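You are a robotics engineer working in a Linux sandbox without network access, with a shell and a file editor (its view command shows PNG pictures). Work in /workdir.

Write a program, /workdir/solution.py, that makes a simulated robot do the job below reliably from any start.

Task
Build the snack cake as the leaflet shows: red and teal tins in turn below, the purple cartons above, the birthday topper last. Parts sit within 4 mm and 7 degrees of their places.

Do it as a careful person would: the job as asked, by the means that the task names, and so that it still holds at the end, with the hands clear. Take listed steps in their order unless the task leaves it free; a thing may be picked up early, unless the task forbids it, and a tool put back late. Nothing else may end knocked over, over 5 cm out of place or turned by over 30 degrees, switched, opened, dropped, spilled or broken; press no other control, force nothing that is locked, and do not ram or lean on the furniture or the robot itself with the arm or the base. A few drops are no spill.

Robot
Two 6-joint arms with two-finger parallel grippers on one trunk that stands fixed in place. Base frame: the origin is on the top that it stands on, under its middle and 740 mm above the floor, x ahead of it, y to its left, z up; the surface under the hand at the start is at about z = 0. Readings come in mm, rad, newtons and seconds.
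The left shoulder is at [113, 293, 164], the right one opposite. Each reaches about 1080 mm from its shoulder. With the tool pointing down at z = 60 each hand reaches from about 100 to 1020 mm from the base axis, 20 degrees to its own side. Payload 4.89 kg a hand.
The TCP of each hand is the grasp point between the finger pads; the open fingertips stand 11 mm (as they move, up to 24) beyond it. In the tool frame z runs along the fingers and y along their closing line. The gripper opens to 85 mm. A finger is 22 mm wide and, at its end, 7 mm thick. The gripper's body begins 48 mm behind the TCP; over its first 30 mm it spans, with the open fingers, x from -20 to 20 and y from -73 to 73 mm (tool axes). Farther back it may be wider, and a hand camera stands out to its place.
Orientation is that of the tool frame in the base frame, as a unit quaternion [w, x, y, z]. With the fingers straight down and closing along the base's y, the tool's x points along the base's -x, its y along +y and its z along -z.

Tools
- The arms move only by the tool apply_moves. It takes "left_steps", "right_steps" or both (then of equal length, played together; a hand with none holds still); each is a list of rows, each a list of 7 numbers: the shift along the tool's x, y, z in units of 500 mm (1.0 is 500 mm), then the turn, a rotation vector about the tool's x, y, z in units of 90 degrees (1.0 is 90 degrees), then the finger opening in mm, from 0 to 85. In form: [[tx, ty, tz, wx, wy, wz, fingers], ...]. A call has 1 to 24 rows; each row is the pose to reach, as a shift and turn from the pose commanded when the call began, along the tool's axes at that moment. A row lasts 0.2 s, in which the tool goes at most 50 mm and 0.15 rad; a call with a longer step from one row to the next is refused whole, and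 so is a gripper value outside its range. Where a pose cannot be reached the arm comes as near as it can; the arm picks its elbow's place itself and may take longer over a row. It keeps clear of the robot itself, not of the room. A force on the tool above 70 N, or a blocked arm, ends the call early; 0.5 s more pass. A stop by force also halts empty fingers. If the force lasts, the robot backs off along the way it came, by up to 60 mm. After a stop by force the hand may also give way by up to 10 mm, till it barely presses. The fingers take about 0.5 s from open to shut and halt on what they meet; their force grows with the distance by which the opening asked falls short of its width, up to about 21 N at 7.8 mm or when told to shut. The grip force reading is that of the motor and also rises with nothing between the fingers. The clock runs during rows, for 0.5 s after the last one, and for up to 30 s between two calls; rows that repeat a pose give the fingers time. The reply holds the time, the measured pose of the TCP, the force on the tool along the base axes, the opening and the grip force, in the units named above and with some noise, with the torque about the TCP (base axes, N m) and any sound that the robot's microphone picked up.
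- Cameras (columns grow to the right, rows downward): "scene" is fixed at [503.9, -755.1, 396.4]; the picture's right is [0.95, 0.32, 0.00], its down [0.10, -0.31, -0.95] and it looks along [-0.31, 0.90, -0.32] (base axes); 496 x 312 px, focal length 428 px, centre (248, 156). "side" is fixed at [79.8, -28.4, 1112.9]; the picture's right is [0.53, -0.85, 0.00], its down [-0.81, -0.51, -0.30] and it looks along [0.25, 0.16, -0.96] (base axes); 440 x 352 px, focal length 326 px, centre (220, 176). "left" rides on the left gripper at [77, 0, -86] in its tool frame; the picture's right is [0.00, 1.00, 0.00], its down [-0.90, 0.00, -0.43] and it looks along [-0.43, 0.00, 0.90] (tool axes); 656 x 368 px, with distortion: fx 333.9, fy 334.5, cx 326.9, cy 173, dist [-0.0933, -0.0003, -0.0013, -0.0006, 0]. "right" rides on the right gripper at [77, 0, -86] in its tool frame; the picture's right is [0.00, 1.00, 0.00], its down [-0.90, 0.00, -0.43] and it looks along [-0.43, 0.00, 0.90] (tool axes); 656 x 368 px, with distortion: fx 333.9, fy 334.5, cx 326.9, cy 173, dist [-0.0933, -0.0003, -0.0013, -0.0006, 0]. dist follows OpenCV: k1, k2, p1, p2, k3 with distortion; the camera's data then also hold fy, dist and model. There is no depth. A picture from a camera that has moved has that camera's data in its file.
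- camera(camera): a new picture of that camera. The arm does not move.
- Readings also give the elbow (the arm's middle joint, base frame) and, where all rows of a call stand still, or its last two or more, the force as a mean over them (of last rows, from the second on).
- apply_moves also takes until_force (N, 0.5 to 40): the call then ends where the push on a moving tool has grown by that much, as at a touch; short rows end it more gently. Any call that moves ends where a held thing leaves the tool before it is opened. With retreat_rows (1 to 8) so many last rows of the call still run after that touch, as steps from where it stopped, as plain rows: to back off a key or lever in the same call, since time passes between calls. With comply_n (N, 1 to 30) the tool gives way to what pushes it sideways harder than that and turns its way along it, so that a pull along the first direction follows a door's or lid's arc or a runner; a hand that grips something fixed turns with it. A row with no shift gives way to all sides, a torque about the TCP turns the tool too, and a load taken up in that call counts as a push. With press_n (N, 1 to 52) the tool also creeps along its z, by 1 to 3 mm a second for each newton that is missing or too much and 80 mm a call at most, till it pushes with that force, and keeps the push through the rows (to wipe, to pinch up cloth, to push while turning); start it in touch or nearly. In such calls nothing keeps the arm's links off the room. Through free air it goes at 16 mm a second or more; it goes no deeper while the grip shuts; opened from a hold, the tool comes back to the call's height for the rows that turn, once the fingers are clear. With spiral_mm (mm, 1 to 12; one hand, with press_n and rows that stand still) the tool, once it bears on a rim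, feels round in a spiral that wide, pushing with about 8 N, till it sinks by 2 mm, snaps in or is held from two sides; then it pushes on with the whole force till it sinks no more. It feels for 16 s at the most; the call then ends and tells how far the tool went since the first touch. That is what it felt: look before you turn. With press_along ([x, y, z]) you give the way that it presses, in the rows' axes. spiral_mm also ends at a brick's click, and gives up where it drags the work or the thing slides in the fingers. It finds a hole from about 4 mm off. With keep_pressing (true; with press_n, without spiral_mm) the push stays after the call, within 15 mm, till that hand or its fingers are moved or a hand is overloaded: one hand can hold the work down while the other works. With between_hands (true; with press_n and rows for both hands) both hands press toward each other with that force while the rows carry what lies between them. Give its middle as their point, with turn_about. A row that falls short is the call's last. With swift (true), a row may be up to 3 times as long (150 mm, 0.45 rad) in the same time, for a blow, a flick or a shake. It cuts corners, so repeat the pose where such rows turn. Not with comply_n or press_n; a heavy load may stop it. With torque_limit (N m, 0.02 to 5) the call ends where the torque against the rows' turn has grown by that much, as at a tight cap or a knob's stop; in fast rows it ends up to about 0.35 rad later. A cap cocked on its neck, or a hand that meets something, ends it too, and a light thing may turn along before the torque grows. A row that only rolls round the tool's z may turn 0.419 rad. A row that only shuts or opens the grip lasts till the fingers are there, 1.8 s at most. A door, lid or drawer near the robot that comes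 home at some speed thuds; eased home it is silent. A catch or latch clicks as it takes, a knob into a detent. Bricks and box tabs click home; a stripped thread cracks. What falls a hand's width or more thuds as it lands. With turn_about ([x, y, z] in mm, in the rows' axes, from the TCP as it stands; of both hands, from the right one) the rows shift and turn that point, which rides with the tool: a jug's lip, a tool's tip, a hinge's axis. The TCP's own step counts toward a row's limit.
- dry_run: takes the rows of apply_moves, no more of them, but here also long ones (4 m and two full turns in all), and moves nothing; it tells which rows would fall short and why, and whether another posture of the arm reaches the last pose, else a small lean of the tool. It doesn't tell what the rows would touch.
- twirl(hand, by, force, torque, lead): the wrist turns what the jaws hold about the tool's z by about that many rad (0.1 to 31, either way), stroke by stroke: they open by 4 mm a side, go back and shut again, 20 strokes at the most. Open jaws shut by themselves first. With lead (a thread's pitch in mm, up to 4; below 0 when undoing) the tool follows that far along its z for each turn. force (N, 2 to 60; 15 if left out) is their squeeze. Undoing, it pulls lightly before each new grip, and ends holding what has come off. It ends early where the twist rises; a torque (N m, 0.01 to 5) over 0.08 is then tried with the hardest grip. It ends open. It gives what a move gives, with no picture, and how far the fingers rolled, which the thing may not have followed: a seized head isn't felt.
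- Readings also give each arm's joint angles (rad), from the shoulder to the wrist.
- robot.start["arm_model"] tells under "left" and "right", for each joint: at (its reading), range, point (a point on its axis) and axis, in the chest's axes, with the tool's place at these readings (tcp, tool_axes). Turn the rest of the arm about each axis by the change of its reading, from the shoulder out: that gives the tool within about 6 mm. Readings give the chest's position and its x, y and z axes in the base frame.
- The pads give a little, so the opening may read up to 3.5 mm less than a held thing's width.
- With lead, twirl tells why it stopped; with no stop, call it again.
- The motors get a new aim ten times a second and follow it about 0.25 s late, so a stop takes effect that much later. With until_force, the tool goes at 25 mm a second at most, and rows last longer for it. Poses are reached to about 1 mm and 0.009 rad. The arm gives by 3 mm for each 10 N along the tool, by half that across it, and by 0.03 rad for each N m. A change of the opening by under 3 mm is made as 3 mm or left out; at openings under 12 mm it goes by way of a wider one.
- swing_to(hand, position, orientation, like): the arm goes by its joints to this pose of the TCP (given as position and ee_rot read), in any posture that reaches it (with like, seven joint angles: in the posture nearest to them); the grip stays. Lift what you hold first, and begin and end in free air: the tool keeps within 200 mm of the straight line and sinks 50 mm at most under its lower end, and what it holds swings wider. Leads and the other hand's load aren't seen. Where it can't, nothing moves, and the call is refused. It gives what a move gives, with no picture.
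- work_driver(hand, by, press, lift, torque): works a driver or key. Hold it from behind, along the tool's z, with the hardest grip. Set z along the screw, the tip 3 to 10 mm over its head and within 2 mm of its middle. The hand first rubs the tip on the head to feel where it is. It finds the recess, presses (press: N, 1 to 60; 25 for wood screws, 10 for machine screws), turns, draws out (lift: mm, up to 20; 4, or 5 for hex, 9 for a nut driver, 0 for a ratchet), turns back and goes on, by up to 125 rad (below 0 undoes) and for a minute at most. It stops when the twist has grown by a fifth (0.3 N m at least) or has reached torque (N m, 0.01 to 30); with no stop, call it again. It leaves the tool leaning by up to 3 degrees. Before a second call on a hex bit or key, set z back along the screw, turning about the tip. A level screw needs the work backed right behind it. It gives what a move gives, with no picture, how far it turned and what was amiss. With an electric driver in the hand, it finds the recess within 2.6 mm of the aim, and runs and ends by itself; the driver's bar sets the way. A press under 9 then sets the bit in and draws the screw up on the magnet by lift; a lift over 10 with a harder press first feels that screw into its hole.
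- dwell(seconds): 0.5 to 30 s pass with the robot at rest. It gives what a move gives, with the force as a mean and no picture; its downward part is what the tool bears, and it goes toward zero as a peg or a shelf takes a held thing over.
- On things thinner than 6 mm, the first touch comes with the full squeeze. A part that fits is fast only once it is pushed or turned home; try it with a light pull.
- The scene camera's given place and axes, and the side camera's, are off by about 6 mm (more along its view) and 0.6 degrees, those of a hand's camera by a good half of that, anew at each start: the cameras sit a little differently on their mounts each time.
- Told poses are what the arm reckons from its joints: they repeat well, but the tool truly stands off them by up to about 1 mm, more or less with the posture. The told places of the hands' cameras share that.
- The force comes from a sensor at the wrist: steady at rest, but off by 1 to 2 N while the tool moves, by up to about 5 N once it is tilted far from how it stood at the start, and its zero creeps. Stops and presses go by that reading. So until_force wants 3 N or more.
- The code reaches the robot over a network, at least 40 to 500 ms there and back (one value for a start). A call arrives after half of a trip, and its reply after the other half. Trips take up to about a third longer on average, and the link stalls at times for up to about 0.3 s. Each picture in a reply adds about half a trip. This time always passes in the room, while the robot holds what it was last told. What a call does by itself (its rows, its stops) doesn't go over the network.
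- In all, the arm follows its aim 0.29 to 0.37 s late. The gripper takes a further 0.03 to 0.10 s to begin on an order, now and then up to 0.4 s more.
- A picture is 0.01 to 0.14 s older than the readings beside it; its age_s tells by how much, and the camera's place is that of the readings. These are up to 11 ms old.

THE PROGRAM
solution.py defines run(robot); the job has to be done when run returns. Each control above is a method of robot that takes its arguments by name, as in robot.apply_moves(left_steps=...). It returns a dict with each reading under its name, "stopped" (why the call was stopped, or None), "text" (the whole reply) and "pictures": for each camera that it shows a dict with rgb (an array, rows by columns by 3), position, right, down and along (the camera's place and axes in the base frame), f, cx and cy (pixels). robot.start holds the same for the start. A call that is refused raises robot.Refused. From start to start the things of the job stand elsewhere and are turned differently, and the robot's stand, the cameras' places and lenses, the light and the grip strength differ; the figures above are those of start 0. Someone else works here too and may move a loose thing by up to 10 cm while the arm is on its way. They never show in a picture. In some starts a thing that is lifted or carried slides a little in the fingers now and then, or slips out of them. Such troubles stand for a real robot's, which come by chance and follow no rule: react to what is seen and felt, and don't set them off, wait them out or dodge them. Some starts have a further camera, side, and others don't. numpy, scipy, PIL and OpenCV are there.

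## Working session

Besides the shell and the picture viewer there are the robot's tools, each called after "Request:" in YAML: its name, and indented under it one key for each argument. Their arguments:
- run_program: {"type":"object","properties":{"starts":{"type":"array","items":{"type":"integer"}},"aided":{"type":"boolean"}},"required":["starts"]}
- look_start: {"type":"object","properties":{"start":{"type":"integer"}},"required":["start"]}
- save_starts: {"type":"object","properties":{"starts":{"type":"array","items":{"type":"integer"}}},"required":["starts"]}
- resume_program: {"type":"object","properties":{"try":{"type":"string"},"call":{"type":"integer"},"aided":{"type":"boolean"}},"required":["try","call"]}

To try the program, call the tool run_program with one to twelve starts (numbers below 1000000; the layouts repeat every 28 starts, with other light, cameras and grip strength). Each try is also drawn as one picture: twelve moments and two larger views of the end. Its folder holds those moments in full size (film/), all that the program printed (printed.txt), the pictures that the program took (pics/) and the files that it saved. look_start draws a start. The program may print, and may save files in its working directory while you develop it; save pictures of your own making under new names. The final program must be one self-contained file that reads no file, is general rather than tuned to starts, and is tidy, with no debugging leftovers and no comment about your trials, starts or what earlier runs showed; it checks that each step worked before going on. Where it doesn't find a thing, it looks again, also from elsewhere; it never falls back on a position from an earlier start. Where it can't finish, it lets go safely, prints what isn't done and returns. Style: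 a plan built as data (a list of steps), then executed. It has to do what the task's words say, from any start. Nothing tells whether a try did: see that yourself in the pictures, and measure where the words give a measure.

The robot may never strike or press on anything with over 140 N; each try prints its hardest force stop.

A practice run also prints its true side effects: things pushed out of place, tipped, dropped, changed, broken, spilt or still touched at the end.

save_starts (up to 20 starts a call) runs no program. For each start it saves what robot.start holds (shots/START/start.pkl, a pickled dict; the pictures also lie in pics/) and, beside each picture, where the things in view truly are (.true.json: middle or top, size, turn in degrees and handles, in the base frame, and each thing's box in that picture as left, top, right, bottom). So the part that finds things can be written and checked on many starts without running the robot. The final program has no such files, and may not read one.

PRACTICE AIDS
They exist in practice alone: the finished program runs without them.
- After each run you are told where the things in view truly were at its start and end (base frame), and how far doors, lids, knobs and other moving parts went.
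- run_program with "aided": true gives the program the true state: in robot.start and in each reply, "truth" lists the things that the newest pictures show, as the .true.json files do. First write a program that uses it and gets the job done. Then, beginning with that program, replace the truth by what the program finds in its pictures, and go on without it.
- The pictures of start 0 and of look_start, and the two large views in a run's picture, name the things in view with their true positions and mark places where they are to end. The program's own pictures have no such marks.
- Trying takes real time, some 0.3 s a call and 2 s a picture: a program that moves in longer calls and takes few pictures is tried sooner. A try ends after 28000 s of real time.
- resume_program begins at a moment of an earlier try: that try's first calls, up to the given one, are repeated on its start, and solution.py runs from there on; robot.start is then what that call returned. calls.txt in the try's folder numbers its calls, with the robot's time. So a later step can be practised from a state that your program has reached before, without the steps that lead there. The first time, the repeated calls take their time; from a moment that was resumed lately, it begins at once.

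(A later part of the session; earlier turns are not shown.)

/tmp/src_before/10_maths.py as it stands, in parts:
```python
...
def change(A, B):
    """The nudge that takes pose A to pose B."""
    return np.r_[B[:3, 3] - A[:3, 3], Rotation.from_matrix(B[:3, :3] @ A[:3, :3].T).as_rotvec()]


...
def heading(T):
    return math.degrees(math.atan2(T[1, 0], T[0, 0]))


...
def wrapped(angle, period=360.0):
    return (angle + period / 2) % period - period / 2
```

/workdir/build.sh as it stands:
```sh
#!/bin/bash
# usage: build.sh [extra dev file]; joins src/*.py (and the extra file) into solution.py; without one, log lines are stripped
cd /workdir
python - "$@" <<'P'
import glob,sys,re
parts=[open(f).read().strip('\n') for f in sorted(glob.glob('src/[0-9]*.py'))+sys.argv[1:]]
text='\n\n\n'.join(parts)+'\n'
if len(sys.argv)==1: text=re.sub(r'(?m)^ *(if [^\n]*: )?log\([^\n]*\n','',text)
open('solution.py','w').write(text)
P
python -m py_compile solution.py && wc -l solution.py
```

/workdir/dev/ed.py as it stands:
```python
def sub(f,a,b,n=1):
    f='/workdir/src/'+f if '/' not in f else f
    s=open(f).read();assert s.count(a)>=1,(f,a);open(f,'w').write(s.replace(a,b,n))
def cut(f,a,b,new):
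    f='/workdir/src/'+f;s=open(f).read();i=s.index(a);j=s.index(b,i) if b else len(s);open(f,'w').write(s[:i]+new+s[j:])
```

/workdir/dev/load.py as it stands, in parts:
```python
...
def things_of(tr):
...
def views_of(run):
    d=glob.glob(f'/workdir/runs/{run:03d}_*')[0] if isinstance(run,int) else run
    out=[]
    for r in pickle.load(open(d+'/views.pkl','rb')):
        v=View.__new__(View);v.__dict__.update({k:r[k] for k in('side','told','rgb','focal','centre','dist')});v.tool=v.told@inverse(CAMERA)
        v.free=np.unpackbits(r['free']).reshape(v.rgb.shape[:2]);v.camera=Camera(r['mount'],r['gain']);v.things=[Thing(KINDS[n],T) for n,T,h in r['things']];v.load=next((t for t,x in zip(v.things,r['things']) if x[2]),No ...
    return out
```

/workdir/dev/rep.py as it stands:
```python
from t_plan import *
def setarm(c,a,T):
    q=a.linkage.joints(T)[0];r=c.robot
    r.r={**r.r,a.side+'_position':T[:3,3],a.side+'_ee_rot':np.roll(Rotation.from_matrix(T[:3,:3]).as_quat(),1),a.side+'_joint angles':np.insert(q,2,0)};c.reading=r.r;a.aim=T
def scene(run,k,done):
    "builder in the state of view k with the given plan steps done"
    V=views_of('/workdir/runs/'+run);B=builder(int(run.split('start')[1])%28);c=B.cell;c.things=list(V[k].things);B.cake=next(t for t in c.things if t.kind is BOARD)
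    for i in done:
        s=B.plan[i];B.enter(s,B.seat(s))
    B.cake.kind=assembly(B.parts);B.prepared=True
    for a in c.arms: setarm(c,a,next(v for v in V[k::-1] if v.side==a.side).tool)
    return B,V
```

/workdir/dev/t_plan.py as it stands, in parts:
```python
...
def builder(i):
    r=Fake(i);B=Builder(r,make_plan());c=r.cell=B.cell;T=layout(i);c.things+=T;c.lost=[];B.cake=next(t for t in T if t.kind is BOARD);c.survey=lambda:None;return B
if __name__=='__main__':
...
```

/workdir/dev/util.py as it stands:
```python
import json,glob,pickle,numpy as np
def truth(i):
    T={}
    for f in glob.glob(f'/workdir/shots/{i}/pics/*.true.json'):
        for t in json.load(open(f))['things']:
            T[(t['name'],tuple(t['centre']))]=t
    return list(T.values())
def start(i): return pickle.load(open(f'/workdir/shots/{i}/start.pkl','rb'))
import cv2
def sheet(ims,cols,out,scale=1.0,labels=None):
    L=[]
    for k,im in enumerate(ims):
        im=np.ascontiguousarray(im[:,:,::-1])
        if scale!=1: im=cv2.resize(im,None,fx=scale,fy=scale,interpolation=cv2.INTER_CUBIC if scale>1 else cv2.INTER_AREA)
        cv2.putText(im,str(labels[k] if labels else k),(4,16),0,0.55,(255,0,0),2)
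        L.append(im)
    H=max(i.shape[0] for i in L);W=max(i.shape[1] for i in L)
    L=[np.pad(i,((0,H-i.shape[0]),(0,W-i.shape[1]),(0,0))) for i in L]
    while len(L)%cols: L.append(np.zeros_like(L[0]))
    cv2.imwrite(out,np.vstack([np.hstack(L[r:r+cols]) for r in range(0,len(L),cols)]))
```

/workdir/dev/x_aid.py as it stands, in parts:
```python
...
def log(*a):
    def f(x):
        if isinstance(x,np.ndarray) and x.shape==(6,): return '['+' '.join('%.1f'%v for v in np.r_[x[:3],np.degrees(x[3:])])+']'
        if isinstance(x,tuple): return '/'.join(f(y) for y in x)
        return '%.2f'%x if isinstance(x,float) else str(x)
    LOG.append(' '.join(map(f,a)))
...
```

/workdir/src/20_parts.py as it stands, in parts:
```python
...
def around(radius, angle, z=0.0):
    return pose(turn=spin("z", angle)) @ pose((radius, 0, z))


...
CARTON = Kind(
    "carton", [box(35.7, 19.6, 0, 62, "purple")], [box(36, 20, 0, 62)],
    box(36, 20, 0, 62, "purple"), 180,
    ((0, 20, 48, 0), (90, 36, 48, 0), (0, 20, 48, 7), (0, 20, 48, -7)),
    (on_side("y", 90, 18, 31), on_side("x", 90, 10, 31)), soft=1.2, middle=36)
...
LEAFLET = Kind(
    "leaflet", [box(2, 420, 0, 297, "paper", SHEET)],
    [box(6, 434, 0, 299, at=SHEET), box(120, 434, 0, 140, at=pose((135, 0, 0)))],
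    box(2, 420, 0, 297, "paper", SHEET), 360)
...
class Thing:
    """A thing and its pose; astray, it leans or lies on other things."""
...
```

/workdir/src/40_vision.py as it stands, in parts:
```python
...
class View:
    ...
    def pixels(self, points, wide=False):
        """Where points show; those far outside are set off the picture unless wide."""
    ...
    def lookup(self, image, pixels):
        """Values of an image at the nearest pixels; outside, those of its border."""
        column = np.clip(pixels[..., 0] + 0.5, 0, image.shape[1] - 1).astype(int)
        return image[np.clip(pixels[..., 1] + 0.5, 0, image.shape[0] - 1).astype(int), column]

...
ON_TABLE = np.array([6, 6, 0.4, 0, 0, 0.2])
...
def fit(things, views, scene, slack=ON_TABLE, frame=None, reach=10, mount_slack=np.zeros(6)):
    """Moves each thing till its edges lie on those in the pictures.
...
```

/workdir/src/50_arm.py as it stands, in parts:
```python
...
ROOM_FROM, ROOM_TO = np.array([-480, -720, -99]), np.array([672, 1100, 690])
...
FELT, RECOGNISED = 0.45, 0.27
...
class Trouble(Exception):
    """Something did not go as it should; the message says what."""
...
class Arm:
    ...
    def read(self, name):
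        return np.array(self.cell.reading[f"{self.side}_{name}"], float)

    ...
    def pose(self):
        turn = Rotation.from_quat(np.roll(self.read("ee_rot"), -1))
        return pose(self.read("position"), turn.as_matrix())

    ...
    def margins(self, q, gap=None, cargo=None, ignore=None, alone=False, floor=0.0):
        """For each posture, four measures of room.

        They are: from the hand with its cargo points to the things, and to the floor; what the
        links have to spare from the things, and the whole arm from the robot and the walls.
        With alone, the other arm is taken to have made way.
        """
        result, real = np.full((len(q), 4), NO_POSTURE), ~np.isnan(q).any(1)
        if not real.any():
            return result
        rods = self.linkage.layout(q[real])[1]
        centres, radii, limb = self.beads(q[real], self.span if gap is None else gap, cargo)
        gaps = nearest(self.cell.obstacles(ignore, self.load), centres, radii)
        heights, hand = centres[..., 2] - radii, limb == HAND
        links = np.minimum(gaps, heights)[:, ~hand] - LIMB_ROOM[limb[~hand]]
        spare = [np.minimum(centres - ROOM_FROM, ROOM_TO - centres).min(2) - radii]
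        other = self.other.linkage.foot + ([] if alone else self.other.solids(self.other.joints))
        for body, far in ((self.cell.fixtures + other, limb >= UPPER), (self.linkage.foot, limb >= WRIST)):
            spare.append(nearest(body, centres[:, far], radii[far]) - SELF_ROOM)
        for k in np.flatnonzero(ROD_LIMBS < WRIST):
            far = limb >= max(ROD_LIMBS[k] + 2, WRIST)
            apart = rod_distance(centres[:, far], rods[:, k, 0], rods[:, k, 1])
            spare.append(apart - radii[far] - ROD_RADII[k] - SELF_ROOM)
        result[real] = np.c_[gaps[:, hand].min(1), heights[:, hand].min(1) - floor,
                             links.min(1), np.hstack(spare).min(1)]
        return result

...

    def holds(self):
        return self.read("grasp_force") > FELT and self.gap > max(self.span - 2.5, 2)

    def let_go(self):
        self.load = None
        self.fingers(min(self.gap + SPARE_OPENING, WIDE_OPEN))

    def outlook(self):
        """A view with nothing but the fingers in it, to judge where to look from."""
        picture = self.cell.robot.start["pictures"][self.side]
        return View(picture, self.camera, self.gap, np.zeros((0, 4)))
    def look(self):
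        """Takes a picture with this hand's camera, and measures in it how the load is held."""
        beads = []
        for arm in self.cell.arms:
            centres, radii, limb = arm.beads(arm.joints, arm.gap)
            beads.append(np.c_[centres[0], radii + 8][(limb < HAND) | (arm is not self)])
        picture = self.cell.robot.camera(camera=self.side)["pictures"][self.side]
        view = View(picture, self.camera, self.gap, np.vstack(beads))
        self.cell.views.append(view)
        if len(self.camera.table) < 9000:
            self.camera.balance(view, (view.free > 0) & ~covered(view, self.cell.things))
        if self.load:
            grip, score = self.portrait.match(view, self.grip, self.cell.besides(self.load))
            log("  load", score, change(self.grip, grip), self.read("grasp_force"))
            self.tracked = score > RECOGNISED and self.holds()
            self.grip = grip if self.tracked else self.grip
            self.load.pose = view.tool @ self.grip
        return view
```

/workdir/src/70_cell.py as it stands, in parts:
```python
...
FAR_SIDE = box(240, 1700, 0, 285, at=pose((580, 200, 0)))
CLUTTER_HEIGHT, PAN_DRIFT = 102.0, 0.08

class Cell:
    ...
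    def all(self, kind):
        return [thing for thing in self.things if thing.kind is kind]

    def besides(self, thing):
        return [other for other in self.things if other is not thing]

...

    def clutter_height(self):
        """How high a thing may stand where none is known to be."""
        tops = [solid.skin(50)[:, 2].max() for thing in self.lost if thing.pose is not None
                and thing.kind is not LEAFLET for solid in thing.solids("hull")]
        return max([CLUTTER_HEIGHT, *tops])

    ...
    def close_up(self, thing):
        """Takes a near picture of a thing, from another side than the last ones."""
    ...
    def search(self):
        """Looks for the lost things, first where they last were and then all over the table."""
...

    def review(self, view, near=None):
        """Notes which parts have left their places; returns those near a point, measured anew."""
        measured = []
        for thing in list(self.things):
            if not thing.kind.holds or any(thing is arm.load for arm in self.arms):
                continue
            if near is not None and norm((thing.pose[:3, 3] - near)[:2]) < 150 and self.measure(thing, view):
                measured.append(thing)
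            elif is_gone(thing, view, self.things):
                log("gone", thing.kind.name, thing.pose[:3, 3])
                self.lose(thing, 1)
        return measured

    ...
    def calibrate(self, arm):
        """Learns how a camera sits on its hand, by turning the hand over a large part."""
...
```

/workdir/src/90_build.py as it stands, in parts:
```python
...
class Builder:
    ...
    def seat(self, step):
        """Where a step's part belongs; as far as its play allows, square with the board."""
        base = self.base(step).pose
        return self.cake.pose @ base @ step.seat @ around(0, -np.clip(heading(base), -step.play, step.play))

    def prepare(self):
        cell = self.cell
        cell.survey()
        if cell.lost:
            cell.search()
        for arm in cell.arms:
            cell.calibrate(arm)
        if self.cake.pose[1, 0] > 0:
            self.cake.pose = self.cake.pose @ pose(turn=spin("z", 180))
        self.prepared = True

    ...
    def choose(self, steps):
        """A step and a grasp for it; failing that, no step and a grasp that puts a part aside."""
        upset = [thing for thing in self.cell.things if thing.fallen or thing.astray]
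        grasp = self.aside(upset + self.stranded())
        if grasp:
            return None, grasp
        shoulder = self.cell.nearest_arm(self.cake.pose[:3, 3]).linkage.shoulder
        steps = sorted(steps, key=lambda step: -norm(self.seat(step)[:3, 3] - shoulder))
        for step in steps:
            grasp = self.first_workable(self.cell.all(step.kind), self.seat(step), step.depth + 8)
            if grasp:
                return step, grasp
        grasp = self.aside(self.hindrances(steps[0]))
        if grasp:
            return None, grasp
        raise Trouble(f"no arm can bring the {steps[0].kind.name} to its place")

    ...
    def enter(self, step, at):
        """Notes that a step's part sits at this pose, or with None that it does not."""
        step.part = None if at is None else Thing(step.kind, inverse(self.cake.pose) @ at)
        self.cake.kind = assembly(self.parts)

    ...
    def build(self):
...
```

```bash
cd /workdir/dev && cat > r.py <<'E'
from load import *
import load
load.log=lambda *a:None
np.set_printoptions(precision=1)
for run,s in (('050_start129',17),('050_start122',10),('050_start27',27),('050_start137',25),('050_start135',23),('050_start9',9)):
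    V=views_of('/workdir/runs/'+run);L=open(f'/workdir/runs/{run}/log.txt').read()
    import re
    k=int(re.search(r'== .*#(\d+)',L)[1]);cams={a:next(v.camera for v in V[k:] if v.side==a) if any(v.side==a for v in V[k:]) else None for a in('left','right')}
    things=[Thing(t.kind,t.pose) for t in V[k].things];T=things_of(truth(s))
    W=[v for v in V[:k] if cams[v.side]]
    for v in W: v.camera=cams[v.side]
    def err(t):
        u=min((u for u in T if u.kind is t.kind),key=lambda u:norm(u.pose[:3,3]-t.pose[:3,3]))
        return norm(u.pose[:2,3]-t.pose[:2,3]),abs(wrapped(heading(u.pose)-heading(t.pose),t.kind.period or 1))
    t0=time.time();o=[]
    for t in things:
        if not t.kind.holds: continue
        a=err(t);r=fit([t],W,things,ON_TABLE,reach=8);b=err(t)
        o.append(f'{t.kind.name[:3]} {a[0]:.0f}/{a[1]:.0f}>{b[0]:.0f}/{b[1]:.0f}({r[0]:.1f})')
    print(run,k,*o,round(time.time()-t0,1))
E
python r.py
```

```text
050_start129 16 mid 1/0>1/0(0.7) top 2/0>1/0(0.8) red 4/0>0/0(0.9) tea 4/0>1/0(0.8) red 2/0>1/0(0.9) tea 6/0>1/0(0.8) red 2/0>1/0(0.9) tea 4/0>0/0(0.7) top 4/1>0/0(0.8) car 2/1>1/1(0.6) car 4/2>2/1(0.7) car 9/6>2/5(0.7) car 5/0>1/2(0.6) pil 3/0>1/0(0.9) 2.0
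050_start122 16 mid 1/1>1/1(0.9) top 1/1>0/1(0.9) red 3/0>1/0(0.9) tea 2/0>1/0(0.7) red 6/0>2/0(0.9) tea 0/0>2/0(0.6) red 3/0>2/0(0.9) tea 2/0>3/0(0.9) top 3/0>3/1(0.9) car 10/2>0/2(0.7) car 2/23>1/3(0.9) car 4/5>3/1(0.9) car 7/3>0/0(0.9) pil 3/0>1/0(0.9) 1.9
050_start27 25 mid 2/0>2/0(1.0) top 2/0>1/1(1.0) red 3/0>1/0(0.9) tea 5/0>1/0(0.8) red 4/0>1/0(0.9) tea 7/0>2/0(0.6) red 4/0>1/0(0.9) tea 4/0>1/0(0.7) top 3/0>1/1(0.9) car 8/17>2/1(0.9) car 5/8>1/1(0.9) car 9/43>1/47(0.4) pil 5/1>1/0(0.9) car 2/0>1/0(0.8) 2.9
050_start137 19 mid 0/0>1/0(1.0) top 1/0>1/0(1.0) red 4/0>1/0(0.9) tea 1/0>0/0(0.8) red 7/0>2/0(0.9) tea 10/0>1/0(0.6) red 12/0>1/0(0.8) tea 8/0>1/0(0.7) top 4/1>1/0(0.9) car 1/0>1/1(0.8) car 6/1>0/0(0.9) car 4/1>0/0(0.7) pil 2/23>1/0(0.8) car 7/0>1/1(1.0) 2.3
050_start135 27 mid 0/0>0/0(1.0) top 1/0>1/0(1.0) red 2/0>1/0(0.9) tea 2/0>0/0(0.8) red 3/0>1/0(0.8) tea 2/0>0/0(0.8) red 3/0>1/0(0.9) tea 7/0>1/0(0.6) top 3/0>1/1(0.9) car 4/1>0/1(0.9) car 4/1>0/1(0.8) car 7/4>1/1(0.8) pil 2/1>0/1(0.8) car 10/88>11/87(0.3) 3.3
050_start9 22 mid 1/0>1/0(0.7) top 1/0>0/1(1.0) red 2/0>0/0(0.9) tea 4/0>2/0(0.8) red 2/0>1/0(0.9) tea 3/0>3/0(0.7) red 3/0>2/0(0.9) tea 4/0>2/0(0.8) top 2/0>1/1(0.9) car 170/72>171/72(0.9) car 3/7>1/1(0.7) car 1/2>1/1(0.7) pil 3/9>1/1(1.0) car 7/52>8/45(0.4) 2.8
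```

```bash
cd /workdir/dev && cat > r.py <<'E'
from ed import sub,cut
# refit after calibration
sub('70_cell.py','''    def review(self, view, near=None):''','''    def refine(self):
        """Measures each part anew in all pictures that are still true, trying other turns too."""
        for thing in self.things:
            best, first = 0.45, thing.pose
            for turn in range(0, thing.kind.period or 1, 30) if thing.kind.holds else ():
                trial = Thing(thing.kind, first @ around(0, turn))
                share, count = fit([trial], self.views[self.fresh:], self.besides(thing), reach=8)
                if share > best and count > 30:
                    best, thing.pose = share, trial.pose
                if best > 0.65 or thing.fallen or thing.astray:
                    break
            log("  refined", thing.kind.name, best, change(first, thing.pose))

    def review(self, view, near=None):''')
sub('90_build.py','''            cell.calibrate(arm)
''','''            cell.calibrate(arm)
        cell.refine()
''')
# room to the right
sub('50_arm.py','''np.minimum(centres - ROOM_FROM, ROOM_TO - centres)''','''np.minimum(centres - self.cell.room_from(), ROOM_TO - centres)''')
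sub('70_cell.py','''    def clutter_height(self):''','''    def room_from(self):
        """The low corner of the room that the arms keep to; the table runs on past the leaflet."""
        ends = [leaflet.pose[1, 3] - TABLE_RUN for leaflet in self.all(LEAFLET)]
        return np.array([ROOM_FROM[0], min([ROOM_FROM[1], *ends]), ROOM_FROM[2]])

    def clutter_height(self):''')
sub('70_cell.py','CLUTTER_HEIGHT, PAN_DRIFT = 102.0, 0.08','CLUTTER_HEIGHT, TABLE_RUN, PAN_DRIFT = 102.0, 1020.0, 0.08')
# steadier hold test
cut('50_arm.py','    def holds(self):','    def let_go(self):','''    def holds(self):
        """Whether the fingers press on something; a faint force is read several times."""
        forces = [self.read("grasp_force")]
        while self.load and len(forces) < 6 and np.mean(forces) < 1.5 * FELT:
            self.cell.reading = self.cell.robot.dwell(seconds=0.5)
            forces.append(self.read("grasp_force"))
        if len(forces) > 1: log("  forces", np.array(forces + [0] * (len(forces) == 6)))
        return np.mean(forces) > FELT and self.gap > max(self.span - 2.5, 2)

''')
sub('50_arm.py','''            self.tracked = score > RECOGNISED and self.holds()''','''            self.tracked = score > RECOGNISED and self.holds()''')
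# look again when no plan is found
sub('90_build.py','''        raise Trouble(f"no arm can bring the {steps[0].kind.name} to its place")''','''        for thing in self.cell.all(steps[0].kind):
            self.cell.review(self.cell.close_up(thing), thing.pose[:3, 3])
        raise Trouble(f"no arm can bring the {steps[0].kind.name} to its place")''')
E
python r.py; grep -n "holds()" ../src/*.py; grep -h "load 0\.[6-9]" ../runs/050_*/log.txt | python -c "
import sys,re,numpy as np
f=np.array([float(re.search(r'\] ([\d.]+)',l)[1]) for l in sys.stdin]);f=f[f<5];print(len(f),np.percentile(f,[0,1,5,25,50,75,95]))"
```

```text
../src/50_arm.py:346:        return self.holds() and abs(self.gap + 1 - width) < 4.5
../src/50_arm.py:380:            self.tracked = score > RECOGNISED and self.holds()
../src/90_build.py:268:        if (arm.pose @ arm.grip)[2, 3] - seat[2, 3] > SEATED and arm.holds():
../src/90_build.py:345:        if arm.load and not arm.holds():
../src/90_build.py:349:        elif not arm.load and arm.holds():
375 [0.3 0.5 0.7 1.3 1.6 2.  2.5]
```

```bash
cd /workdir/dev && cat > r.py <<'E'
from rep import *
import load
load.log=lambda *a:__import__('builtins').print(*a) if a[0] in('==','noway','TROUBLE','END') else None
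B,V=scene('050_start129',92,range(8));c=B.cell;c.refine=lambda:None
for s in B.plan[8:12]:
    if B.seat(s)[1,3]<60: B.enter(s,B.seat(s))
B.cell.robot.dry_run=lambda **k:{'text':'fall short' if 'right_steps' in k and c.all(CARTON) else 'ok'}
B.build()
for a in c.arms: print(a.side,a.aim[:3,3])
E
sed -i 's/c.survey=lambda:None;return B/c.survey=c.refine=lambda:None;return B/' t_plan.py; time python r.py
```

```text
== carton True left 31.198305565858764 23.0 0.0
== top tier True right 5.966126049788016 0.0 0.0
== topper True left 5.815862273480402 30.0 0.0
END [] 0.0
left [243.35 182.02 312.05]
right [ 531.58 -229.16  315.98]
real	0m17.598s
user	0m15.033s
sys	0m0.439s
```

```bash
cd /workdir/dev && cat > r.py <<'E'
from load import *
I=[];N=[]
for d in sorted(glob.glob('/workdir/runs/050_*')):
    s=int(d.split('start')[1]);P=np.array(start(s%28)['pictures']['scene']['position']);best=None
    for k,v in enumerate(views_of(d)):
        pts=np.array([[P[0],P[1],z] for z in range(0,int(P[2])+1,40)]);px=v.pixels(pts);n=(v.lookup(v.free,px)>0).sum()
        if n and (best is None or n>best[0]): best=(n,k,v,px)
    if best:
        im=best[2].rgb.copy()
        for p in best[3]: cv2.circle(im,p.astype(int),2,(255,0,0),-1)
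        I.append(cv2.resize(im,(492,276)));N.append(f'{s}:{best[1]}')
sheet(I[:6],3,'/tmp/a.png',1,N[:6])
E
python r.py
```

```text
(no output)
```

View /tmp/a.png

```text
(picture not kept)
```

```bash
cd /workdir && ./build.sh dev/x_aid.py && grep -n "def refine\|def room_from\|forces" solution.py
```

```text
2154 solution.py
897:        def refined(move):
1265:        forces = [self.read("grasp_force")]
1266:        while self.load and len(forces) < 6 and np.mean(forces) < 1.5 * FELT:
1268:            forces.append(self.read("grasp_force"))
1269:        if len(forces) > 1: log("  forces", np.array(forces + [0] * (len(forces) == 6)))
1270:        return np.mean(forces) > FELT and self.gap > max(self.span - 2.5, 2)
1418:    def room_from(self):
1581:    def refine(self):
```

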